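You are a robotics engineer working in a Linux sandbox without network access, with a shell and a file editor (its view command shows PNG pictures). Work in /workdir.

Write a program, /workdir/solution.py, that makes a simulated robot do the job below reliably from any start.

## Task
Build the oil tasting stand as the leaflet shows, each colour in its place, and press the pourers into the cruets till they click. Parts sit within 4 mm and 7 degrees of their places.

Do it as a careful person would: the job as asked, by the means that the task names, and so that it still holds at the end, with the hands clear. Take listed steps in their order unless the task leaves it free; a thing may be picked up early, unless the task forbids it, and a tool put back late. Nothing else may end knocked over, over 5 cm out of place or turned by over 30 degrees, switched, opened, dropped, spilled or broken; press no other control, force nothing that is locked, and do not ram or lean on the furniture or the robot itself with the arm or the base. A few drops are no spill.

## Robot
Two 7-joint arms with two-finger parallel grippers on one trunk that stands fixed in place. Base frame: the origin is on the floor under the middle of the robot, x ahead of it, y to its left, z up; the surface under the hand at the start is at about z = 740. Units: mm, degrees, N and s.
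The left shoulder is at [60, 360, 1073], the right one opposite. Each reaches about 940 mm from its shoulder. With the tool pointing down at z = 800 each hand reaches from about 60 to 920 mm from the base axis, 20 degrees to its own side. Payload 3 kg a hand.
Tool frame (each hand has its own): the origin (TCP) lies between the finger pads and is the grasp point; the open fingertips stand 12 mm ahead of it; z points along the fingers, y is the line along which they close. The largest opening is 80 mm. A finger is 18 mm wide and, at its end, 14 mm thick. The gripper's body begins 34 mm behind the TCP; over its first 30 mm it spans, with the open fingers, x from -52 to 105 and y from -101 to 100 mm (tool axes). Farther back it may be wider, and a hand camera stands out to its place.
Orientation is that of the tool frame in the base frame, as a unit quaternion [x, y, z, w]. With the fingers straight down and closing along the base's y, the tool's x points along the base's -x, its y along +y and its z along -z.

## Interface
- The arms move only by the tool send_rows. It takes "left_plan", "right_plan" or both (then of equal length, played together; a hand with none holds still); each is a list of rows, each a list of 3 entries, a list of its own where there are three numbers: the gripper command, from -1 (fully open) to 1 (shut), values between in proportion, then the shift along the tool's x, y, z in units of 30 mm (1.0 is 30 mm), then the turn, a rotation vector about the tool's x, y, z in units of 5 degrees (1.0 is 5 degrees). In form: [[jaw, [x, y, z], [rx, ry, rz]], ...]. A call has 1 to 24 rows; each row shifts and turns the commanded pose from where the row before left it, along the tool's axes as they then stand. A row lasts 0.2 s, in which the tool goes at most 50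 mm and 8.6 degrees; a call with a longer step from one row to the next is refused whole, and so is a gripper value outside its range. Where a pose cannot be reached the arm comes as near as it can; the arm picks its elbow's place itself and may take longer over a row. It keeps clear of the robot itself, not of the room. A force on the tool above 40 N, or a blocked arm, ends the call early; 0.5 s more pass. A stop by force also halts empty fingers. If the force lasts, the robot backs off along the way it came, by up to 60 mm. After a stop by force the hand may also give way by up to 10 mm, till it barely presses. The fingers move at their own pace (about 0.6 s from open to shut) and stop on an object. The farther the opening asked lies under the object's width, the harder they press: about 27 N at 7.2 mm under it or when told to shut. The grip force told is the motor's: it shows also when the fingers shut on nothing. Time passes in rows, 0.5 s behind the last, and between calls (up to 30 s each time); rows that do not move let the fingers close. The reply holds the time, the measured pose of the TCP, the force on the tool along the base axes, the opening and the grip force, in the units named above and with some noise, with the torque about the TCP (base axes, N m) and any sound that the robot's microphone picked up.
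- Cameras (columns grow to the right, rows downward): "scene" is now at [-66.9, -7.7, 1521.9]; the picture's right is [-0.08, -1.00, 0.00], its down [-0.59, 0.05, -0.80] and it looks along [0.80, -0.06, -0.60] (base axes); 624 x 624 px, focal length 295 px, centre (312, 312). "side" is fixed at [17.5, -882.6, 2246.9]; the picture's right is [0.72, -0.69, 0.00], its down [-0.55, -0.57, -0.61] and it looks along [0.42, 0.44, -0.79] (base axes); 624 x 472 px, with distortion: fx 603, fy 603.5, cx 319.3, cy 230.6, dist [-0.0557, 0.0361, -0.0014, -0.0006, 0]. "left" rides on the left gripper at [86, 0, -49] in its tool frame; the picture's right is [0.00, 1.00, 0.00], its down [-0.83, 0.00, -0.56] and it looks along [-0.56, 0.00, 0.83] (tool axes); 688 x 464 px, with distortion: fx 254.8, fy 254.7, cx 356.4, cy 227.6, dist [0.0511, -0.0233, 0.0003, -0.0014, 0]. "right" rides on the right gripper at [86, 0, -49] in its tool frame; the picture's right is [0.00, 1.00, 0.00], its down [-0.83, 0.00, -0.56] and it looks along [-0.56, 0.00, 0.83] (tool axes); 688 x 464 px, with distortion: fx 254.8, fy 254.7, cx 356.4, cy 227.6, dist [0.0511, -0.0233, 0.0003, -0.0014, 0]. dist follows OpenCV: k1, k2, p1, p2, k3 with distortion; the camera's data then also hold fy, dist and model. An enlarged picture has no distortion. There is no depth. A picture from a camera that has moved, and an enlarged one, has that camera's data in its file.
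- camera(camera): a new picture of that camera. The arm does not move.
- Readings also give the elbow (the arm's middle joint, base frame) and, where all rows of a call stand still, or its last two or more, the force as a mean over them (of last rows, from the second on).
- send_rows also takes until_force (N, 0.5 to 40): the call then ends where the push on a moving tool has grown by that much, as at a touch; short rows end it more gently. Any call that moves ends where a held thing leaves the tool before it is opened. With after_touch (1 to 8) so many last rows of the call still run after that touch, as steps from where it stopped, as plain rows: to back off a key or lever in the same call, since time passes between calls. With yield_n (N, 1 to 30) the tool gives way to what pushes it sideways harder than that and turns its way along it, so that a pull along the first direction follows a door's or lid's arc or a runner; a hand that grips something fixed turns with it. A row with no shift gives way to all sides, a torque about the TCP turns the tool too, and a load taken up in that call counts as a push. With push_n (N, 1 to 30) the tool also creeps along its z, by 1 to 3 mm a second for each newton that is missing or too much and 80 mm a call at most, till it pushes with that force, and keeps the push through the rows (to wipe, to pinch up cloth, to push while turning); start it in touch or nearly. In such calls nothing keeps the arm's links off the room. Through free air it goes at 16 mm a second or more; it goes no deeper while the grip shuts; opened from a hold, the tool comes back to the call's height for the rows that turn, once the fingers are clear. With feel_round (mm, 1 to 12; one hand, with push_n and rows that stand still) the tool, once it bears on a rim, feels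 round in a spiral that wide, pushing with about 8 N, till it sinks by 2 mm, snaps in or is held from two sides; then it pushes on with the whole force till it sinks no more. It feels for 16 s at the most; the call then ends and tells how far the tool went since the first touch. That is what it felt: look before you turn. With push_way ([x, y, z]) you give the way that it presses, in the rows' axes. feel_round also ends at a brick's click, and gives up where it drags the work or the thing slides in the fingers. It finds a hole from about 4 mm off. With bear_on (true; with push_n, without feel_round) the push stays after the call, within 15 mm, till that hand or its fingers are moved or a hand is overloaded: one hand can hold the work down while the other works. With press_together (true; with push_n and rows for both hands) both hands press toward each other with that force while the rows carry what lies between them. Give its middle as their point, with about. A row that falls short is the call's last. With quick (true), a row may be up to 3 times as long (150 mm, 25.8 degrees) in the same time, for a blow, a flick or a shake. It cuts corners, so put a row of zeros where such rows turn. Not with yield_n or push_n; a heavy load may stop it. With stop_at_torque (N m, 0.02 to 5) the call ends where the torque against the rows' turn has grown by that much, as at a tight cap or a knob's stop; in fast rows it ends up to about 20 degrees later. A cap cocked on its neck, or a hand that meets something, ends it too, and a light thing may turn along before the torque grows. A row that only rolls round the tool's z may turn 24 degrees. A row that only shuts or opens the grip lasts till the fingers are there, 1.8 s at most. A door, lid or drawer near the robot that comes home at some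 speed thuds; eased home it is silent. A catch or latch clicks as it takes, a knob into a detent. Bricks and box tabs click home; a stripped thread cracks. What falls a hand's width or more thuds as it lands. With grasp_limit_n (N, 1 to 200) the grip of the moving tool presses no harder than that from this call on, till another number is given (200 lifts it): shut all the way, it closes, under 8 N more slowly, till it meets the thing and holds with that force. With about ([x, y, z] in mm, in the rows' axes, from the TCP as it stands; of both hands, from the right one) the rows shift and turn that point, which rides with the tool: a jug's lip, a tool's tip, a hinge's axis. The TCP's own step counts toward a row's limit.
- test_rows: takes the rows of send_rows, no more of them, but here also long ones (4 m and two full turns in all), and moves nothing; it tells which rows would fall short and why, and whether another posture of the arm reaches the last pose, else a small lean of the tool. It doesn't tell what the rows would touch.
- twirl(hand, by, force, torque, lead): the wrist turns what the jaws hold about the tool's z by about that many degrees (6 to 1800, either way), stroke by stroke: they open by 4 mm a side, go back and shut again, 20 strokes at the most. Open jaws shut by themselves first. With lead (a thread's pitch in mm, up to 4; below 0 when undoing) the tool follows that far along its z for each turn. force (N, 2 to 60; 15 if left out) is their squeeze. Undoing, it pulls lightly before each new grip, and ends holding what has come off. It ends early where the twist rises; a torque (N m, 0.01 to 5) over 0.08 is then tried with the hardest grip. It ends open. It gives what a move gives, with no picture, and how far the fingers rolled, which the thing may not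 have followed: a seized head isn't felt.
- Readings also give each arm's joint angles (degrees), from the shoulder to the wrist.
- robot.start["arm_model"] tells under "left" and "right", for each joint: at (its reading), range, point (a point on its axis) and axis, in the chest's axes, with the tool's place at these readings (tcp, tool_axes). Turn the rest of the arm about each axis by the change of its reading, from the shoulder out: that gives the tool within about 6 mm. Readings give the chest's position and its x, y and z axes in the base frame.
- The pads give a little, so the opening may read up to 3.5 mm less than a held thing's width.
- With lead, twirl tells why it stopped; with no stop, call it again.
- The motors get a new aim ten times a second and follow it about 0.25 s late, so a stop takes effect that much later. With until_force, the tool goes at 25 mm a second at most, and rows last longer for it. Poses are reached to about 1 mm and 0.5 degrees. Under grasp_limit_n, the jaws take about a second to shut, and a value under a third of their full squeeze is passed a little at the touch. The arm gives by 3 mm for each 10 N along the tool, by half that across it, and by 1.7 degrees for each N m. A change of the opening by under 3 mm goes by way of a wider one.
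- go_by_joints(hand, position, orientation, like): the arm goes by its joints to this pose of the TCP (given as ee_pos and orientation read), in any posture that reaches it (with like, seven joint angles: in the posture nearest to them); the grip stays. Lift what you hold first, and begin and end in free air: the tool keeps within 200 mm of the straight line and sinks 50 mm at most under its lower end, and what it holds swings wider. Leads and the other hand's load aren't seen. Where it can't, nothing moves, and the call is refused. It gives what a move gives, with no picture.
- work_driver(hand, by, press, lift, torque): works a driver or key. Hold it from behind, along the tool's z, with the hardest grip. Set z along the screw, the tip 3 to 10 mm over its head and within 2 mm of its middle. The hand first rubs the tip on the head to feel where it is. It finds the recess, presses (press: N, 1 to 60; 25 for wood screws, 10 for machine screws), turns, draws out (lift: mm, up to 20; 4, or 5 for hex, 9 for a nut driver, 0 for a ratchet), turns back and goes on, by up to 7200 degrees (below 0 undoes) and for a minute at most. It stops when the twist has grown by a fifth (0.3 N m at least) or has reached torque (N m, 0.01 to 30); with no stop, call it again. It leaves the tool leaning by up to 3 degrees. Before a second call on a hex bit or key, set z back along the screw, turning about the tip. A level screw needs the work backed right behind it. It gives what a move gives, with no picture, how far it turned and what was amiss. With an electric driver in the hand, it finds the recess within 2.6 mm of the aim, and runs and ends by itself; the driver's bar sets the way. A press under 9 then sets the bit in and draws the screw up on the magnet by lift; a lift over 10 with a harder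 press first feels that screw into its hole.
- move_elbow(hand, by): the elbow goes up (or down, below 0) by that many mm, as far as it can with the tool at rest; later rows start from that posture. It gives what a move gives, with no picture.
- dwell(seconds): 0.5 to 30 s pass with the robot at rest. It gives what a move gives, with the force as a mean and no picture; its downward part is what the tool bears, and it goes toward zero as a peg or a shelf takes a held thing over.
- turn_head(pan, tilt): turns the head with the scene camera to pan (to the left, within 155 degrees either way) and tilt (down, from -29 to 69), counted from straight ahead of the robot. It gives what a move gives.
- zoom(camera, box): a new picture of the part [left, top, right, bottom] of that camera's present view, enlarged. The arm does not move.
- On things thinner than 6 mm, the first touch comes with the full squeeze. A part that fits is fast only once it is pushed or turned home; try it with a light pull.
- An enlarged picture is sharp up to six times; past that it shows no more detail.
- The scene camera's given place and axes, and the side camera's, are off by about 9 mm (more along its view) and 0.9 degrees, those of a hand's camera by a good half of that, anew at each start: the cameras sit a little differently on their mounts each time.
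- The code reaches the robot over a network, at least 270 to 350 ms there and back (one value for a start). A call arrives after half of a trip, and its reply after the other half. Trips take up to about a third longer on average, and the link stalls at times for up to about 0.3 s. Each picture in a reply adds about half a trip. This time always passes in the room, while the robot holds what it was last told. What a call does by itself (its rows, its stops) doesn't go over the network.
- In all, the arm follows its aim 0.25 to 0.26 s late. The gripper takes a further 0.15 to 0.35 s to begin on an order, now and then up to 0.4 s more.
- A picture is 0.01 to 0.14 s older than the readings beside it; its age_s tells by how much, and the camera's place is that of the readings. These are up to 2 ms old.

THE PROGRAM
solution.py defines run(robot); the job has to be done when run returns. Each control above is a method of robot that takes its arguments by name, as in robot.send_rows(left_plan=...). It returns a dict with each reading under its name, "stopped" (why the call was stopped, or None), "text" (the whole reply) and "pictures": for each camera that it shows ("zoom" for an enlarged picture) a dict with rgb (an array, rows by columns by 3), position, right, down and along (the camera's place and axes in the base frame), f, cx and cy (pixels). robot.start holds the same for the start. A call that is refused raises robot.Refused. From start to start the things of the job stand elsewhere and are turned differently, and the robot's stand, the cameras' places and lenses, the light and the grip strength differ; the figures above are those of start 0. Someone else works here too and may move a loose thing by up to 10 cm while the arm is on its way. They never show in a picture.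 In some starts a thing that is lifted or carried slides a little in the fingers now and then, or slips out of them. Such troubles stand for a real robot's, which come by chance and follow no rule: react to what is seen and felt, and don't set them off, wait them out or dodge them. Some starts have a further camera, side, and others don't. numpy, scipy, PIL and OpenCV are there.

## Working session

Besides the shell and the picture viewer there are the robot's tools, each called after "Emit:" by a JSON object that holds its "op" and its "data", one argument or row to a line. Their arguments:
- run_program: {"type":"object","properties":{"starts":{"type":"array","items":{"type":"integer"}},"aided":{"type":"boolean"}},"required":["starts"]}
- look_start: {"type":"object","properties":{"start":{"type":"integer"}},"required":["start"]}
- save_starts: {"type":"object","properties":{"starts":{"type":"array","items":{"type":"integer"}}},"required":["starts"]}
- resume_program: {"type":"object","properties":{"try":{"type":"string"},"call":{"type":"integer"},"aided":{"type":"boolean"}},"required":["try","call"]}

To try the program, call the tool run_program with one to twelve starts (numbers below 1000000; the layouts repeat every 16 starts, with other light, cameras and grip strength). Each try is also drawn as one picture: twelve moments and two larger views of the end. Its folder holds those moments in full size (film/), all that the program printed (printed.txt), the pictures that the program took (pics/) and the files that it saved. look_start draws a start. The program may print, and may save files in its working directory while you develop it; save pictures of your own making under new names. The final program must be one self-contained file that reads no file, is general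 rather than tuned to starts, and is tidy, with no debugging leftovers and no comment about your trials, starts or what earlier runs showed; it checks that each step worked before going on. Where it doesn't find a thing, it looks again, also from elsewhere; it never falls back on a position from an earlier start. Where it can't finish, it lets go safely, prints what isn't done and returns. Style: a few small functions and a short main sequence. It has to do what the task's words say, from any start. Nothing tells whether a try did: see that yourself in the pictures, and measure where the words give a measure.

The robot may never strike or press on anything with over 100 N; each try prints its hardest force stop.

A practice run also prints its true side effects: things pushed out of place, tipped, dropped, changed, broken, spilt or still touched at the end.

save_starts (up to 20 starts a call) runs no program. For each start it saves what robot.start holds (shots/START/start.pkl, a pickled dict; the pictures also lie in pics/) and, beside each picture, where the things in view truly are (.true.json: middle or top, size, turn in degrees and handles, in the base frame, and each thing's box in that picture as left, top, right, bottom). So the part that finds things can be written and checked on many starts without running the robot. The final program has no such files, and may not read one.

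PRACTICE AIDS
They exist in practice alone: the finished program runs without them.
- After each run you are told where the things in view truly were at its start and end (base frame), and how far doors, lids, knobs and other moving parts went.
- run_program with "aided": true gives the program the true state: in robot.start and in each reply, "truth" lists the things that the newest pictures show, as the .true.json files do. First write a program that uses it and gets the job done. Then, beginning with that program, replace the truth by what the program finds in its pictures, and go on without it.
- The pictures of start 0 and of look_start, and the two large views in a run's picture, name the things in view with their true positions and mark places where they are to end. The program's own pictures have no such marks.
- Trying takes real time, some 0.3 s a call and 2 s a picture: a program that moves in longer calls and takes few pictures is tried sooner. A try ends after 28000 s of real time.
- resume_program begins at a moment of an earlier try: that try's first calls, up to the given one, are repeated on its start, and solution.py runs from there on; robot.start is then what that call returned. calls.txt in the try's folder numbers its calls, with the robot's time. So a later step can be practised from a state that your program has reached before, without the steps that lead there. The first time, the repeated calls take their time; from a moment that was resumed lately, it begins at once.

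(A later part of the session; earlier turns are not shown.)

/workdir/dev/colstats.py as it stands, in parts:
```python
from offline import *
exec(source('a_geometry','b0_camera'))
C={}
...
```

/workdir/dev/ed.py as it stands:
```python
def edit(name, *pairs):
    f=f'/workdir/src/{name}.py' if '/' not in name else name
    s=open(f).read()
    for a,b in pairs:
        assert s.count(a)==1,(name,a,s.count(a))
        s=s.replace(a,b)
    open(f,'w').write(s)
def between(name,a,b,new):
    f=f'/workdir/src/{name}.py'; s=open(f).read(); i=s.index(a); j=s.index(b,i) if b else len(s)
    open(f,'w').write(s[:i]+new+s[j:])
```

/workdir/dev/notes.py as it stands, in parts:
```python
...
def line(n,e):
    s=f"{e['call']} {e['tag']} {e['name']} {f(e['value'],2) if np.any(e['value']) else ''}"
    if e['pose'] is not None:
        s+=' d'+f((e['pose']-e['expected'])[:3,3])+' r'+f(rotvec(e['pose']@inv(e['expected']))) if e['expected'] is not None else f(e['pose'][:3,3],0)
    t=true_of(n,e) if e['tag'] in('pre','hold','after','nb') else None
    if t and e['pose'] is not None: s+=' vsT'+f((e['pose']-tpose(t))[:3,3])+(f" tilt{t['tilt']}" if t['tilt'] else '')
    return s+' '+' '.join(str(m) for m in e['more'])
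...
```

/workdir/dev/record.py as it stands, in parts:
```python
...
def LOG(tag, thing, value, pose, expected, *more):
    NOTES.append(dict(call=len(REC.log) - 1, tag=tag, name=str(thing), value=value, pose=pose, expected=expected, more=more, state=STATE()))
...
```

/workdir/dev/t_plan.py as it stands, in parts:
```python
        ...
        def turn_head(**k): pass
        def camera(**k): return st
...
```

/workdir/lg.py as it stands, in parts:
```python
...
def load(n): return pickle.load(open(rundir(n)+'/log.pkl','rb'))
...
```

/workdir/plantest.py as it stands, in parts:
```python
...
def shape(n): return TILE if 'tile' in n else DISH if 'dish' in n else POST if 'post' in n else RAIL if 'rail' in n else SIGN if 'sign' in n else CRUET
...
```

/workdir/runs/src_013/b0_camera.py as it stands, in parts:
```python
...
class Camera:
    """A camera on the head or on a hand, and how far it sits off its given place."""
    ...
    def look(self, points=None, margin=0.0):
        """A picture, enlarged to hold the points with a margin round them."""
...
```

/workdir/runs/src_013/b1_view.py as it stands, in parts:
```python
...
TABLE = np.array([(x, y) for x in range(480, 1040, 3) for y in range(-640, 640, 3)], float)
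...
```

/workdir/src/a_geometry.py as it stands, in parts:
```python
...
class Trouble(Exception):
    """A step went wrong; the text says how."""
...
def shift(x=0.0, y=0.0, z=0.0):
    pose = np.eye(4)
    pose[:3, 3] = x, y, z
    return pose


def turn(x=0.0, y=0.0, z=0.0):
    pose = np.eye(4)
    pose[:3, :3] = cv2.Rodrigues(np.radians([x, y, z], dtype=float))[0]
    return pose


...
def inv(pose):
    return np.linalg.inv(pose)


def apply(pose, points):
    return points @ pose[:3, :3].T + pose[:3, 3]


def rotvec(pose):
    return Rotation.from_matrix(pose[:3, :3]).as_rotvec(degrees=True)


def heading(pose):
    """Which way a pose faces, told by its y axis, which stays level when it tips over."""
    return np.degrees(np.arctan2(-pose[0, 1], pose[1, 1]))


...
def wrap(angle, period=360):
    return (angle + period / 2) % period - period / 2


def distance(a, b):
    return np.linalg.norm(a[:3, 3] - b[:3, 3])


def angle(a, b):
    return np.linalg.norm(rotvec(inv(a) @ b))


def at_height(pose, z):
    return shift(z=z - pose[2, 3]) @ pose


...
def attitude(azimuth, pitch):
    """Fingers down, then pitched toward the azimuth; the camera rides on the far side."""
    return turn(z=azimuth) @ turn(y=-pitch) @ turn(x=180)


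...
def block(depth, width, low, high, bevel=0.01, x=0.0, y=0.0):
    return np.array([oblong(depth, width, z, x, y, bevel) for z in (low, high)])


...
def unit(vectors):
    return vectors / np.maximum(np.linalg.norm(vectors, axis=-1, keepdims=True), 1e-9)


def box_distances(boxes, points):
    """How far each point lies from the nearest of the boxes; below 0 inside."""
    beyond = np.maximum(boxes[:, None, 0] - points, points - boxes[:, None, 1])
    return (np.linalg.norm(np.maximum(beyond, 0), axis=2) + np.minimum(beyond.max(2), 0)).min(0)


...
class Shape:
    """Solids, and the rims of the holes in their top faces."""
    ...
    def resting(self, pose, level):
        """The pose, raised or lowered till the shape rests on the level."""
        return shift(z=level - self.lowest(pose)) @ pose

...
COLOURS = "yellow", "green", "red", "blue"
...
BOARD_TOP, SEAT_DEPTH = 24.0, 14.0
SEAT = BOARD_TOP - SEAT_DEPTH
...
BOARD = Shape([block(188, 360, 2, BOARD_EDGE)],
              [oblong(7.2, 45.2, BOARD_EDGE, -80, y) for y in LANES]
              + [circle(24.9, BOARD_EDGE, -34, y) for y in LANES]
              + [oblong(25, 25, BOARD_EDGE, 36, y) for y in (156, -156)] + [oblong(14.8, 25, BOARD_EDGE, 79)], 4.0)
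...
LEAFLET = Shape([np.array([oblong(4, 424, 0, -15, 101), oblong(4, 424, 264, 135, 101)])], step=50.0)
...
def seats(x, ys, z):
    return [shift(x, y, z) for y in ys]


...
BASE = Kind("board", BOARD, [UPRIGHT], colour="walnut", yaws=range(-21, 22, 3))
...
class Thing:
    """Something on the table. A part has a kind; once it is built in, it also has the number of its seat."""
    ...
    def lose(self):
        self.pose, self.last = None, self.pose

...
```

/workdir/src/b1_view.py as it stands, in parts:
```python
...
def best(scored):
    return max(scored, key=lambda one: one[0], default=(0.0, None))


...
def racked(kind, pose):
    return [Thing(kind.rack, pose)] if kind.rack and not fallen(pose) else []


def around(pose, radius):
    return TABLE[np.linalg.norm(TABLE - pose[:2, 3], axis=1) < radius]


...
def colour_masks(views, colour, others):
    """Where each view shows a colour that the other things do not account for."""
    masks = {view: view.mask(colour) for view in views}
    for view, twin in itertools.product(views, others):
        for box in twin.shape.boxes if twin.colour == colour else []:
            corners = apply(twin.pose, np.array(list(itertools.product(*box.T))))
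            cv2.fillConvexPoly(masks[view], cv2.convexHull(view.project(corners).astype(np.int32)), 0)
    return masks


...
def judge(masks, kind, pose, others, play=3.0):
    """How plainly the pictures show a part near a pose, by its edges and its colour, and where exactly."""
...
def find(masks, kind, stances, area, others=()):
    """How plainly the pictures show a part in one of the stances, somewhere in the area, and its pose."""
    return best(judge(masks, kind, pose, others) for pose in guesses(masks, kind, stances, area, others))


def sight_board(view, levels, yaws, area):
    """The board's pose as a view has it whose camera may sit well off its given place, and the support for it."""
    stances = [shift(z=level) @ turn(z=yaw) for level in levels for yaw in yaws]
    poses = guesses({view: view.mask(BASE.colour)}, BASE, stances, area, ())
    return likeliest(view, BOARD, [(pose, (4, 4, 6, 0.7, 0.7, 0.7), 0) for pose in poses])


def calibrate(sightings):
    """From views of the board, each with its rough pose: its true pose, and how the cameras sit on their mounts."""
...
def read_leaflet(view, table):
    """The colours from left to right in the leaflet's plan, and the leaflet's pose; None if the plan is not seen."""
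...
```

```bash
cd /workdir; export OMP_NUM_THREADS=1 OPENBLAS_NUM_THREADS=1; python3 dev/t_wrist.py; python3 dev/notes.py "
for n in [(13,s) for s in (200,201,130,129,128,135)]+[(12,s) for s in (100,101,102,103,104,105,106,107)]: digest(n)
" | cut -c1-1100; cat dev/t_slips.py
```

```text
1 26.685040873425095
-1 75.85058085045063
0 60 19 elbow model [-164. -157.  -61.  117.  126.] shoulder model [79. 82. 93. 95. 97.] j6 [15. 20. 23.] pitch [50. 50. 55.]
60 120 161 elbow model [-60. -21.  35. 121. 140.] shoulder model [ -8.  53.  76.  92. 136.] j6 [-19.  17.  60.] pitch [21. 30. 50.]
120 180 518 elbow model [-44.  -8.  37.  76.  86.] shoulder model [-14.  28.  60.  70.  88.] j6 [-11.  23.  61.] pitch [20. 26. 50.]
180 250 707 elbow model [-33. -15.  29.  52.  60.] shoulder model [-19.  -8.  49.  59.  62.] j6 [ 0. 26. 48.] pitch [15. 26. 55.]
250 330 865 elbow model [-19. -11.  24.  38.  42.] shoulder model [-13.  -8.  32.  44.  48.] j6 [14. 32. 53.] pitch [13. 25. 45.]
330 600 535 elbow model [-19. -10.   2.  28.  33.] shoulder model [-17.  -8.   3.  31.  40.] j6 [26. 47. 83.] pitch [ 5. 20. 55.]
j2 [-106.    0.    8.   19.   23.]
200 122:rdiR l9.3 y-0.3 | 157:ydiR l8.7 y7.8 hold(0.84 0.50 0.72)(-1 -1 1)4 | 231:opoR l12.5 f-0.1 | 303:gcrL after0.61(3 -1)'' | 321:ycrL host0.59(3 -0) | 363:spoL hold(0.35 0.28 0.38)(-3 1 2)1 | 417:ssiR hold(0.51 0.57 0.47)(-1 -7 -2)1
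201 37:btiR l13.3 f0.3 | 122:gdiR l8.4 y5.7 hold(0.63 0.65 0.71)(3 0 0)7 l8.8 y8.3 l8.7 y6.2 hold(0.81 0.77 0.70)(2 1 0)6 TROUBLE | 227:rdiR l8.1 y-0.3 | 300:bcrL l1.6 | 441:ssiR hold(0.60 0.63 0.48)(1 0 -2)1
130 138:ydiR gone[yellow dish 0.00] | 206:opoL host0.65(3 -0) l13.6 f0.2 | 225:oraR TROUBLE | 247:oraR TROUBLE | 264:oraR TROUBLE | 282:oraR gone[oak rail 0.29] | 284:oraL gone[oak rail 0.16] TROUBLE | 302:oraR gone[oak rail 0.26] hold(0.51 0.46 0.61)(7 -1 -2)15 host0.67(3 1) l19.4 f18.7 l19.6 f19.4 l19.6 f19.4 l19.7 f19.6 l7.5 TROUBLE
129 68:gtiR l14.6 f0.6 | 151:ydiR TROUBLE | 220:opoR l12.5 f-0.3 | 239:oraR hold(0.70 0.65 0.58)(4 -0 1)0 | 255:bcrL TROUBLE | 307:bcrL l1.6 TROUBLE | 355:bcrL TROUBLE | 408:bcrL TROUBLE | 457:bcrL TROUBLE
128 182:opoL TROUBLE TROUBLE TROUBLE TROUBLE TROUBLE
135 68:gtiR TROUBLE | 138:gtiR gone[green tile 0.29] TROUBLE | 191:gtiR gone[green tile 0.29] TROUBLE | 247:gtiR gone[green tile 0.27] | 249:gtiR gone[green tile 0.21] TROUBLE | 303:gtiR gone[green tile 0.30] TROUBLE
100 117:rdiR gone[red dish 0.00] | 135:gdiR l8.5 y-0.1 | 243:rcrL TROUBLE seated?[red cruet 0.00] | 272:rcrL l1.9 y1.6 | 328:spoR gone[steel pourer 0.28] | 397:ssiR hold(0.62 0.65)(-0 4 -1)0 l13.1 f12.6 l12.8 f12.3 hold(0.62 0.60)(-0 -3 -0)1 after0.59(-0 -3)''
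101 159:opoR l12.6 f-0.4 | 192:oraR hold(0.77 0.74)(3 0 -0)1 | 243:gcrL hold(0.34 0.48)(-1 -2 -0)1 host0.56(2 -1) l3.5 y3.3 | 260:ycrL host0.59(3 -0) l1.8 y1.7
102 52:rtiR gone[yellow tile 0.15] unseen[yellow tile 0.62] | 89:ytiR l14.9 f0.6 | 107:bdiR l9.2 y3.9 | 141:gdiR l8.9 y7.6 hold(0.82 0.82)(1 1 0)3 | 199:opoL gone[green cruet 0.19] unseen[green cruet 0.42] | 218:oraR hold(0.35 0.69)(4 1 -2)1 | 236:bcrL l3.3 y3.2 | 257:rcrL hold(0.63 0.69)(-2 3 1)1 | 277:gcrL l2.2 y2.2 | 295:ycrL gone[steel pourer 0.22] unseen[steel pourer 0.42] | 298:ycrL hold(0.52 0.56)(5 1 -1)1 l2.2 y2.2 after0.47(-3 -1)''
103 80:ytiR l14.2 f0.0 | 97:bdiR TROUBLE seated?[blue dish 0.11] | 133:rdiR gone[green dish 0.03] unseen[green dish 0.53] | 179:opoR l12.6 f-1.4 | 195:opoL l12.0 f-1.7 | 284:ycrL l1.5 y1.5 | 337:spoL hold(0.66 0.62)(-3 2 0)1 | 354:spoL hold(0.52 0.62)(2 -1 -1)1 l14.9 f1.9 y1.8 | 371:ssiR hold(0.60 0.68)(1 -3 -0)2 l13.5 f12.3 hold(0.64 0.67)(-1 -2 -0)1 l12.1 f11.0 y11.0 hold(0.62 0.63)(1 5 -0)2
104 63:gtiR l13.8 f0.1 after0.79(1 3)'' | 80:ytiR gone[blue dish 0.00] unseen[blue dish 0.23] host0.88(0 3) | 160:opoR l13.7 f11.7 hold(0.36 0.45)(2 0 0)1 l12.4 f10.5 y10.3 hold(0.28 0.49)(1 -1 1)4 l12.6 f10.9 y10.7 l11.7 f8.9 y8.4 hold(0.49 0.39)(-4 -1 0)1 host0.41(-3 -3) l9.9 y9.6 TROUBLE | 259:opoL gone[red cruet 0.22] | 262:opoL l13.8 f12.7 l12.2 f-0.6 TROUBLE TROUBLE
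105 45:rtiR gone[yellow tile 0.18] unseen[yellow tile 0.62] | 80:ytiR hold(0.55 0.72)(0 -1 -5)0 | 129:ydiR l9.3 y8.5 TROUBLE TROUBLE TROUBLE | 171:opoR l13.2 f-1.4 | 203:oraR hold(0.68 0.68)(2 -1 -1)0 | 219:bcrL l1.6 y1.6 | 239:rcrL gone[green cruet 0.14] unseen[green cruet 0.57] | 255:gcrL hold(0.35 0.56)(3 0 -2)1 l3.2 y3.1 | 289:spoR gone[steel pourer 0.27] unseen[steel pourer 0.60] | 306:spoL gone[steel pourer 0.29] | 354:ssiR l13.1 f-1.3
106 48:rtiR gone[yellow tile 0.21] unseen[yellow tile 0.62] hold(0.66 0.81)(0 0 -6)0 | 101:bdiR l9.4 y6.9 hold(0.75 0.74)(2 -0 -0)6 | 158:ydiR hold(0.53 0.79)(-1 0 -5)3 | 178:opoR l12.3 f-0.5 after0.62(3 2)'' | 228:bcrL l4.0 y3.9 | 284:ycrL host0.59(3 -0) | 300:spoR hold(0.63 0.62)(-2 1 0)0 | 335:spoL hold(0.51 0.44)(-2 3 -0)2 | 351:spoL TROUBLE
107 50:rtiR gone[yellow tile 0.21] unseen[yellow tile 0.62] l13.4 f-0.5 | 67:gtiR l14.2 f-0.0 after0.79(3 1)'' | 134:gdiR l8.4 y6.8 hold(0.57 0.76)(-2 -1 0)7 | 161:ydiR gone[slate sign 0.29] unseen[slate sign 0.33] | 178:opoR l12.5 f0.1 | 195:opoL gone[green cruet 0.25] unseen[green cruet 0.95] | 199:opoL gone[green cruet 0.20] unseen[green cruet 1.00] | 253:rcrL gone[green cruet 0.13] | 273:gcrL gone[green cruet 0.17] | 275:gcrL l1.5 y1.6 | 292:ycrL l2.7 y2.6 | 346:spoL gone[steel pourer 0.29] | 379:ssiR l12.9 f12.2 hold(0.63 0.61)(-0 -7 -0)2
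from notes import *
for d in sorted(glob.glob('runs/0*_start*')):
    n=(int(d[5:8]),int(d.split('start')[1]))
    if not os.path.exists(d+'/log.pkl') or n[0]<int(sys.argv[1]): continue
    L=load(n)
    for i,l in enumerate(L):
        if 'left the tool' in (l[2].get('stopped') or ''):
            s=[k[:-5] for k in l[1] if k.endswith('_plan')][0]; j=i
            while not (s+'_finger_gap' in L[j][2] and L[j][2][s+'_finger_gap']>L[[k for k in range(i) if s+'_finger_gap' in L[k][2]][-1]][2][s+'_finger_gap']+5): j-=1
            print(n,i,l[2]['stopped'][:22],l[2].get('heard'))
            for k in range(j+1,i+1):
                if s+'_ee_pos' in L[k][2]: r=L[k][2]; print('    ',k,r['time_s'],len(L[k][1].get(s+'_plan',[])),r[s+'_ee_pos'],r[s+'_finger_gap'],r[s+'_gripper_force'])
```

```bash
cd /workdir; cat > src/c_plan.py <<'EOF'


# ---------------------------------------------------------------- room for the hand

HAND_BOXES = np.array([
    [(-22, -102, -50), (22, 102, -34)], [(-32, -104, -98), (32, 104, -50)],      # palm
    [(-52, -16, -82), (-28, 16, -40)], [(-48, -92, -160), (48, 92, -98)],        # its back, flange
    [(72, -15, -72), (105, 15, -34)], [(30, -7, -84), (75, 7, -58)]], float)     # camera, its stalk
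FINGER_BOXES = np.array([[(-9, 0, -7), (9, 14, 12)], [(-10, 8, -15), (10, 20, -7)],
                         [(-11, 6, -34), (11, 26.5, -15)]], float)
FINGER = Shape([block(*(high - low)[:2], low[2], high[2], y=(low + high)[1] / 2) for low, high in FINGER_BOXES])
PALM = Shape([block(44, 204, -50, -34)], step=50.0)
GROUND = np.array([[(-230, -900, -40), (600, 900, 0)], BOARD.boxes[0]])           # table and board, from the board
WRIST_BACK, WRIST_OFFSET, WRIST_RADIUS = 207.0, 88.0, 55.0
UPPER_ARM, FOREARM, ARM_LENGTH = 326.6, 392.8, 714.0
SIDESTEPS = (-70, 0), (-50, 60), (-50, -60), (0, 80), (0, -80)


def finger_boxes(gap):
    one = FINGER_BOXES + (0, gap / 2, 0)
    return np.concatenate([one, np.sort(one * (1, -1, 1), axis=1)])


def headroom(bench, pose, points):
    """How far the points, given in the frame of a pose, stay from the table and the board."""
    return box_distances(GROUND, apply(inv(bench.board.pose) @ pose, points)).min()


def wrist_balls(arm, pose):
    """Middles of the balls that the wrist may fill, in the tool's frame. It juts out roughly toward the elbow."""
    elbow, joint = arm.shoulder, np.array([(WRIST_OFFSET, y, -WRIST_BACK) for y in (0, -70, 70)])
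    for _ in range(3):
        x, y, _ = apply(inv(pose), elbow)
        jut = np.degrees(np.arctan2(y, x))
        span = apply(pose @ turn(z=jut), joint[0]) - arm.shoulder
        length = np.linalg.norm(span)
        lift = np.arcsin(span[2] / length) + np.arccos(
            np.clip((UPPER_ARM ** 2 + length ** 2 - FOREARM ** 2) / (2 * UPPER_ARM * length), -1, 1))
        elbow = arm.shoulder + UPPER_ARM * np.r_[np.cos(lift) * unit(span[:2]), np.sin(lift)]
    easing = np.clip((-45 - (wrap(arm.outward * jut + 45) - 45)) * 0.6, -50, 50) * arm.outward
    return np.concatenate([apply(turn(z=jut + swing), joint) for swing in (0, easing)] + [[(0, 0, -WRIST_BACK)]])


def clearance(bench, arm, poses, gap, obstacles):
    """The least distance of a hand at these poses, and of its load, from the ground and the obstacles' points."""
    boxes, least = np.concatenate([HAND_BOXES, finger_boxes(gap)]), 99.0
    for pose in poses:
        points, balls = apply(inv(pose), obstacles), wrist_balls(arm, pose)
        near = points[(np.abs(points - (25, 0, -70)) < (110, 135, 115)).all(1)]
        wrist = cdist(balls, points[points[:, 2] < -120]).min(initial=headroom(bench, pose, balls)) - WRIST_RADIUS
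        least = box_distances(boxes, near).min(initial=min(least, wrist, headroom(bench, pose, corners_of(HAND_BOXES))))
        if arm.load:
            least = min(least, headroom(bench, pose @ arm.hold, arm.load.shape.corners))
            least = box_distances(arm.load.shape.boxes, apply(inv(arm.hold), points)).min(initial=least)
        if least < 0:
            break
    return least


def roll(arm, pose):
    """How far a hand is turned, the way that its wrist goes farthest, from having its camera on the far side."""
    x, y = pose[:2, 3] - arm.shoulder[:2]
    return wrap(arm.outward * (heading(pose) + 180 - np.degrees(np.arctan2(y, x))) - 120) + 120


def strain(arm, pose):
    """How awkward a pose is for an arm; infinite where it is out of reach."""
    x, y, z = apply(inv(pose), arm.shoulder)
    stretch, rolled = np.hypot(np.hypot(x, y) - WRIST_OFFSET, z + WRIST_BACK), roll(arm, pose)
    if stretch > ARM_LENGTH or not -28 < rolled < 270:
        return np.inf
    outward = pose[:2, 3] - arm.shoulder[:2]
    forward = np.degrees(np.arcsin(pose[:2, 2] @ unit(outward)))
    cramped = max(forward - 25 - (np.linalg.norm(outward) - 480) / 10, 0)
    return max(stretch - 680, 0) / 8 + abs(rolled - 10) / 50 + max(-rolled - 10, rolled - 140, 0) / 20 + cramped / 8


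def swing_round(arm, a, b):
    """The corner, if one is needed, that takes a hand from a to b the way round that its wrist allows."""
    by = arm.outward * (roll(arm, b) - roll(arm, a))
    by += wrap(heading(b) - heading(a) - by)
    pitch = np.degrees(np.arcsin([a[2, 0], b[2, 0]])).mean()
    return [shift(*(a + b)[:3, 3] / 2) @ attitude(heading(a) + 180 + by / 2, pitch)] if abs(by) > 120 else []


def route(bench, arm, goal):
    """The corners of a free way to the goal: out of the tight place, across, and in again. A load is kept low."""
    def room(*corners):
        if any(strain(arm, corner) == np.inf for corner in corners[1:]):
            return -np.inf
        poses = sum((between(a, b, 15) for a, b in zip(corners, corners[1:])), [corners[0]])
        return clearance(bench, arm, poses, max(arm.opening, arm.gap), obstacles)

    def ways_out(end, z, sidesteps):
        top, needed = at_height(end, max(z, end[2, 3])), min(room(end) - 1, 10)
        ways = [[top]] + [[shift(*step) @ pose for pose in way] for step in sidesteps for way in ([top], [end, top])]
        return [way for way in ways if room(way[-1]) > 15 and room(end, *way) > needed][:3]

    obstacles = bench.obstacles(arm.load)
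    heights = np.arange(min(arm.pose[2, 3], goal[2, 3]), bench.table + 420, 20)
    for sidesteps in ((), SIDESTEPS):
        for z in sorted(heights, key=lambda z: z < bench.table + 150 and not arm.load):
            for out, back in itertools.product(ways_out(arm.pose, z, sidesteps), ways_out(goal, z, sidesteps)):
                middle = swing_round(arm, out[-1], back[-1])
                if room(out[-1], *middle, back[-1]) > 15:
                    return *out, *middle, *back[::-1], goal
    raise Trouble(f"the {arm.side} hand finds no free way")
EOF
cat > src/d_arm.py <<'EOF'


# ---------------------------------------------------------------- the arms

WIDE_OPEN, SHUT = 80.0, 0.0
AT_EASE = [0, 20, 0, 105, 0, 45, -175]      # joint angles: the elbow up, the hand's camera on the far side


class Arm:
    """One arm: what it last read, its camera, and the part that it carries."""

    def __init__(self, robot, side):
        self.robot, self.side, self.outward = robot, side, 1 if side == "left" else -1
        chest = np.array(robot.start["chest position"])
        self.shoulder = chest + (60, 360 * self.outward, 0) @ np.array(robot.start["chest axes"])
        self.rest = shift(*self.shoulder + (660, 70 * self.outward, 30)) @ attitude(0, 10)
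        self.opening, self.heard, self.load, self.hold = WIDE_OPEN, "", None, None
        self.read(robot.start)
        self.camera = Camera(robot, side, robot.start["pictures"][side], self)

    def read(self, reply):
        self.pose = shift(*reply[self.side + "_ee_pos"])
        self.pose[:3, :3] = Rotation.from_quat(reply[self.side + "_orientation"]).as_matrix()
        self.gap, self.joints = reply[self.side + "_finger_gap"], reply[self.side + "_joint angles"]
        self.heard += reply.get("heard") or ""
        if self.load:
            self.load.pose = self.pose @ self.hold

    def carry(self, part, pose):
        """Notes that the part lies in the fingers, at this pose."""
        self.load, self.hold, part.pose = part, inv(self.pose) @ pose, pose

    def hand(self):
        fingers = [Thing(FINGER, self.pose @ turn(z=half) @ shift(y=self.gap / 2)) for half in (0, 180)]
        return [Thing(PALM, self.pose), *fingers]

    def rows(self, poses):
        steps = [inv(a) @ b for a, b in zip([self.pose, *poses], poses)]
        return [[1 - 2 * self.opening / WIDE_OPEN, (step[:3, 3] / 30).tolist(), (rotvec(step) / 5).tolist()]
                for step in steps]

    def reaches(self, *goals):
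        """Whether the arm could take the hand through the goals."""
        poses = [pose for a, b in zip((self.pose, *goals), goals) for pose in (*swing_round(self, a, b), b)]
        return "fall short" not in self.robot.test_rows(**{self.side + "_plan": self.rows(poses)})["text"]

    def play(self, poses, **options):
        """Sends the hand through the poses. Returns why it stopped early, or None."""
        rows = self.rows(poses)
        for first in range(0, len(rows), 24):
            reply = self.robot.send_rows(**{self.side + "_plan": rows[first:first + 24]}, **options)
            self.read(reply)
            if self.load and self.gap < 3:
                lost, self.load = self.load, None
                lost.lose()
                raise Trouble(f"the {lost} is no longer in the fingers")
            if reply["stopped"]:
                return reply["stopped"]
        return None

    def go(self, *goals):
        """Moves through free air by way of the goals, and comes to rest at the last."""
        for _ in range(3):
            legs = [between(a, b, 25 if self.load else 40) + [b] for a, b in zip((self.pose, *goals), goals)]
            stopped = self.play(sum(legs, []) + [goals[-1]])
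            if stopped:
                raise Trouble(f"the {self.side} arm was stopped: {stopped}")
            goals = goals[-1:]
            if distance(self.pose, goals[0]) < 2 and angle(self.pose, goals[0]) < 0.9:
                return
        if distance(self.pose, goals[0]) > 6 or angle(self.pose, goals[0]) > 3:
            raise Trouble(f"the {self.side} arm falls short")

    def unwind(self):
        """From high in the air, goes to rest in an easy posture."""
        orientation = Rotation.from_matrix(self.rest[:3, :3]).as_quat().tolist()
        self.read(self.robot.go_by_joints(hand=self.side, position=self.rest[:3, 3].tolist(),
                                          orientation=orientation, like=AT_EASE))

    def slide(self, by, step, **options):
        """Shifts the hand in a straight line. Returns why it stopped early, or None."""
        goal = shift(*by) @ self.pose
        return self.play(between(self.pose, goal, step) + [goal], **options)

    def press(self, force, rows, **options):
        """Pushes straight down."""
        self.play([self.pose] * rows, push_n=force, push_way=(-self.pose[2, :3]).tolist(), **options)

    def grip(self, opening):
        self.opening = min(opening, WIDE_OPEN)
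        if opening > SHUT:
            self.load = None
        self.play([self.pose])
EOF
cat > src/e_bench.py <<'EOF'


# ---------------------------------------------------------------- what stands where

TABLE_HEIGHT = 740.0
SEEN, PLAIN = 0.3, 0.55                     # a thing that shows this well is taken as seen; and as beyond doubt
LEDGES = SEAT, 17, BOARD_TOP                # the heights over the table at which a dropped part may come to rest
BOARD_LOOKS = (-60, 60, 190, 50, 5), (-110, 0, 170, 0, 30), (-130, -20, 130, -25, 50)   # x, y, z, azimuth, pitch
LOOKOUTS = [(pitch, x, y, 150) for pitch, x in ((30, 740), (0, 600), (50, 880)) for y in (240, 40, 440)]


class Bench:
    """The arms, the head's camera, and what is known of the things on the table."""

    def __init__(self, robot):
        self.arms = [Arm(robot, side) for side in ("left", "right")]
        robot.turn_head(pan=-3, tilt=38)
        self.head = Camera(robot, "scene", robot.camera(camera="scene")["pictures"]["scene"])
        self.table, self.colours, self.step, self.fixtures = TABLE_HEIGHT, None, None, []
        self.board = Thing(BOARD, None, BASE.colour, BASE, 0)
        self.parts = [Thing(kind.shape, None, kind.colour or colour, kind)
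                      for kind in STEPS for colour in COLOURS[:len(kind.seats)]]

    def things(self, without=None):
        everything = [self.board, *self.parts, *self.fixtures]
        return [thing for thing in everything if thing.pose is not None and thing is not without]

    def loose(self, kind=None):
        """The parts that are in sight and not built in."""
        return [part for part in self.parts if part.seat is None and part.pose is not None and kind in (None, part.kind)]

    def missing(self):
        return [part for part in self.parts if part.pose is None]

    def obstacles(self, without=None):
        return np.concatenate([apply(thing.pose, thing.shape.skin) for thing in self.things(without)])

    def gaps(self, points, without=None):
        """How far each point lies from the nearest thing."""
        return np.min([box_distances(thing.shape.boxes, apply(inv(thing.pose), points))
                       for thing in self.things(without)], axis=0)

    def host(self, kind, seat):
        """The thing that takes a part in at this seat."""
        return next(thing for thing in self.things()
                    if thing.kind is kind.host and thing.seat == seat % len(kind.host.seats))

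    def place(self, kind, seat):
        host = self.host(kind, seat)
        return host.pose @ inv(host.kind.seats[host.seat]) @ kind.seats[seat]

    def free_seats(self, kind):
        """From right to left."""
        taken = [part.seat for part in self.parts if part.kind is kind]
        return [seat for seat in reversed(range(len(kind.seats))) if seat not in taken]

    def in_rack(self, thing, pose):
        return racked(thing.kind, pose) and abs(pose[2, 3] - self.table - thing.kind.stands) < 2

    def note(self, thing, pose):
        """Takes down where a thing was seen. What is built in goes with the board."""
        for part in self.parts if thing is self.board else []:
            if part.seat is not None:
                part.pose = pose @ inv(thing.pose) @ part.pose
        if self.in_rack(thing, pose):
            self.fixtures = [other for other in self.fixtures if distance(other.pose, pose) > 20]
            self.fixtures += racked(thing.kind, pose)
        thing.pose = pose

    def region(self, xs, ys):
        return np.array(list(itertools.product(xs, ys, (self.table, self.table + 120))))


def travel(bench, arm, goal):
    """Takes a hand to the goal, with the other one out of the way."""
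    if distance(arm.pose, goal) < 12 and angle(arm.pose, goal) < 8:
        arm.go(goal)
    else:
        park(bench, [other for other in bench.arms if other is not arm])
        arm.go(*route(bench, arm, goal))


def park(bench, arms):
    for arm in arms:
        if distance(arm.pose, arm.rest) > 12:
            arm.go(*route(bench, arm, arm.rest))
            if abs(arm.joints[0]) > 40 or arm.joints[1] < 0:
                arm.unwind()


def head_views(bench):
    return [bench.head.look(bench.region((520, 1000), ys)) for ys in ((-620, -130), (-260, 200), (80, 520))]


def hand_views(bench, lookouts):
    """Views from the hands, each of a square on the table."""
    for arm, pitch, x, y, half in lookouts:
        with contextlib.suppress(Trouble):
            travel(bench, arm, shift(710, y, bench.table + 270) @ attitude(0, pitch))
            yield arm.camera.look(bench.region((x - half, x + half), (y - half, y + half)))


def get_ready(bench):
    """Turns the hands' cameras to the table, finds the board, and learns from it how the cameras sit."""
    for arm in bench.arms:
        arm.unwind()
    for ys in ((-260, 200), (-620, 520)):
        view = bench.head.look(bench.region((520, 1000), ys))
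        support, seen = sight_board(view, bench.table + np.arange(-36, 37, 12), BASE.yaws, TABLE)
        if support > SEEN:
            break
    else:
        raise Trouble("the board is not to be seen")
    sightings, rough = [(view, seen)], shift(*seen[:2, 3], bench.table) @ turn(z=heading(seen))
    for arm in bench.arms:
        for x, y, z, azimuth, pitch in BOARD_LOOKS:
            arm.go(rough @ shift(x, y * arm.outward, z) @ attitude(azimuth * arm.outward, pitch))
            view = arm.camera.look()
            support, seen = sight_board(view, bench.table + np.arange(-24, 25, 6),
                                        heading(rough) + np.array((-2, 0, 2)), around(rough, 70))
            LOG('board', None, support, seen, rough)
            sightings += [(view, seen)] if support > SEEN else []
        arm.go(at_height(arm.pose, bench.table + 280), arm.rest)
    if len({view.camera for view, _ in sightings}) < 3:
        raise Trouble("a hand's camera does not show the board")
    bench.board.pose = calibrate(sightings)
    bench.table = bench.board.pose[2, 3]


def searches(bench, masks, part):
    """Ever wider searches for a part. Each gives how plainly it shows, and its pose."""
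    kind, others, known = part.kind, bench.things(part), part.pose is not None
    if known:
        yield judge(masks, kind, part.pose, others, 6)
    stances = [shift(z=bench.table + kind.stands) @ turn(z=yaw) for yaw in kind.yaws or [0]]
    yield find(masks, kind, stances, around(part.pose, 150) if known else TABLE, others)
    if part.last is not None:
        for seat in bench.free_seats(kind) if kind is bench.step else []:
            yield judge(masks, kind, bench.place(kind, seat), others)
        area = around(part.pose, 50) if known else around(part.last, 260)
        for level in bench.table + np.array((0, *LEDGES)):
            borne = area if level == bench.table else area[bench.gaps(np.c_[area, np.full(len(area), level)], part) < 8]
            quality, pose = find(masks, kind, [kind.shape.resting(fall, level) for fall in kind.falls], borne, others)
            LOG('fallen', part, quality, pose, None, level)
            yield quality - 0.08, pose


def seek(bench, views, part):
    """How plainly the views show a part, and its pose."""
    found = 0.0, None
    for result in searches(bench, colour_masks(views, part.colour, bench.things(part)), part):
        found = best([found, result])
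        if found[0] > PLAIN:
            break
    return found


def look_again(bench, views, thing):
    """Sees where a thing stands now, be it where it was or near there. Returns whether it was seen."""
    quality, pose = seek(bench, views, thing)
    LOG('pre', thing, quality, pose, thing.pose)
    if quality > SEEN:
        bench.note(thing, pose)
    return quality > SEEN


def search(bench, views):
    """Looks for the missing parts. The plainest is taken down first, since it may hide or resemble another."""
    for least in (0.42, SEEN):
        found = {}
        while bench.missing():
            found = {part: found.get(part) or seek(bench, views, part) for part in bench.missing()}
            part = max(found, key=lambda part: found[part][0])
            quality, pose = found[part]
            LOG('search', part, quality, pose, None)
            if quality < least:
                break
            bench.note(part, pose)
            found = {other: one for other, one in found.items() if one[1] is None or distance(one[1], pose) > 60}


def find_leaflet(bench, views):
    for view in views:
        plan = None if bench.colours else read_leaflet(view, bench.table)
        if plan:
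            bench.colours = plan[0]
            bench.fixtures.append(Thing(LEAFLET, plan[1]))


def survey(bench):
    """Reads the leaflet and sees where the loose parts are; while one is missing, it looks from elsewhere too."""
    views = [arm.camera.look() for arm in bench.arms if distance(arm.pose, arm.rest) > 12]
    park(bench, bench.arms)
    views += head_views(bench)
    views += hand_views(bench, [(arm, 40, 770, 320 * arm.outward, 200) for arm in bench.arms])
    for thing in [bench.board, *bench.loose()] if bench.step else []:
        if not look_again(bench, views, thing) and thing is not bench.board:
            thing.lose()
    lasts = [part.last[:2, 3] for part in bench.missing() if part.last is not None]
    lookouts = [(arm, pitch, x, y * arm.outward, half) for pitch, x, y, half in LOOKOUTS for arm in bench.arms]
    lookouts.sort(key=lambda lookout: min((np.linalg.norm(last - lookout[2:4]) for last in lasts), default=0))
    for more in itertools.chain([[]], ([view] for view in hand_views(bench, lookouts))):
        views = views[:5] + (views[5:] + more)[-3:]
        find_leaflet(bench, views)
        search(bench, views)
        if bench.colours and not bench.missing():
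            return
    if not bench.colours:
        raise Trouble("the leaflet cannot be read")
EOF
cd dev && python3 - <<'EOF'
from ed import *
edit('a_geometry',
('''def box_distances(''','''def corners_of(boxes):
    picks = np.array(list(itertools.product((0, 1), repeat=3)))
    return np.where(picks, boxes[:, None, 1], boxes[:, None, 0]).reshape(-1, 3)


def box_distances('''))
edit('b1_view',("apply(twin.pose, np.array(list(itertools.product(*box.T))))","apply(twin.pose, corners_of(box[None]))"))
EOF
```

```text
(no output)
```

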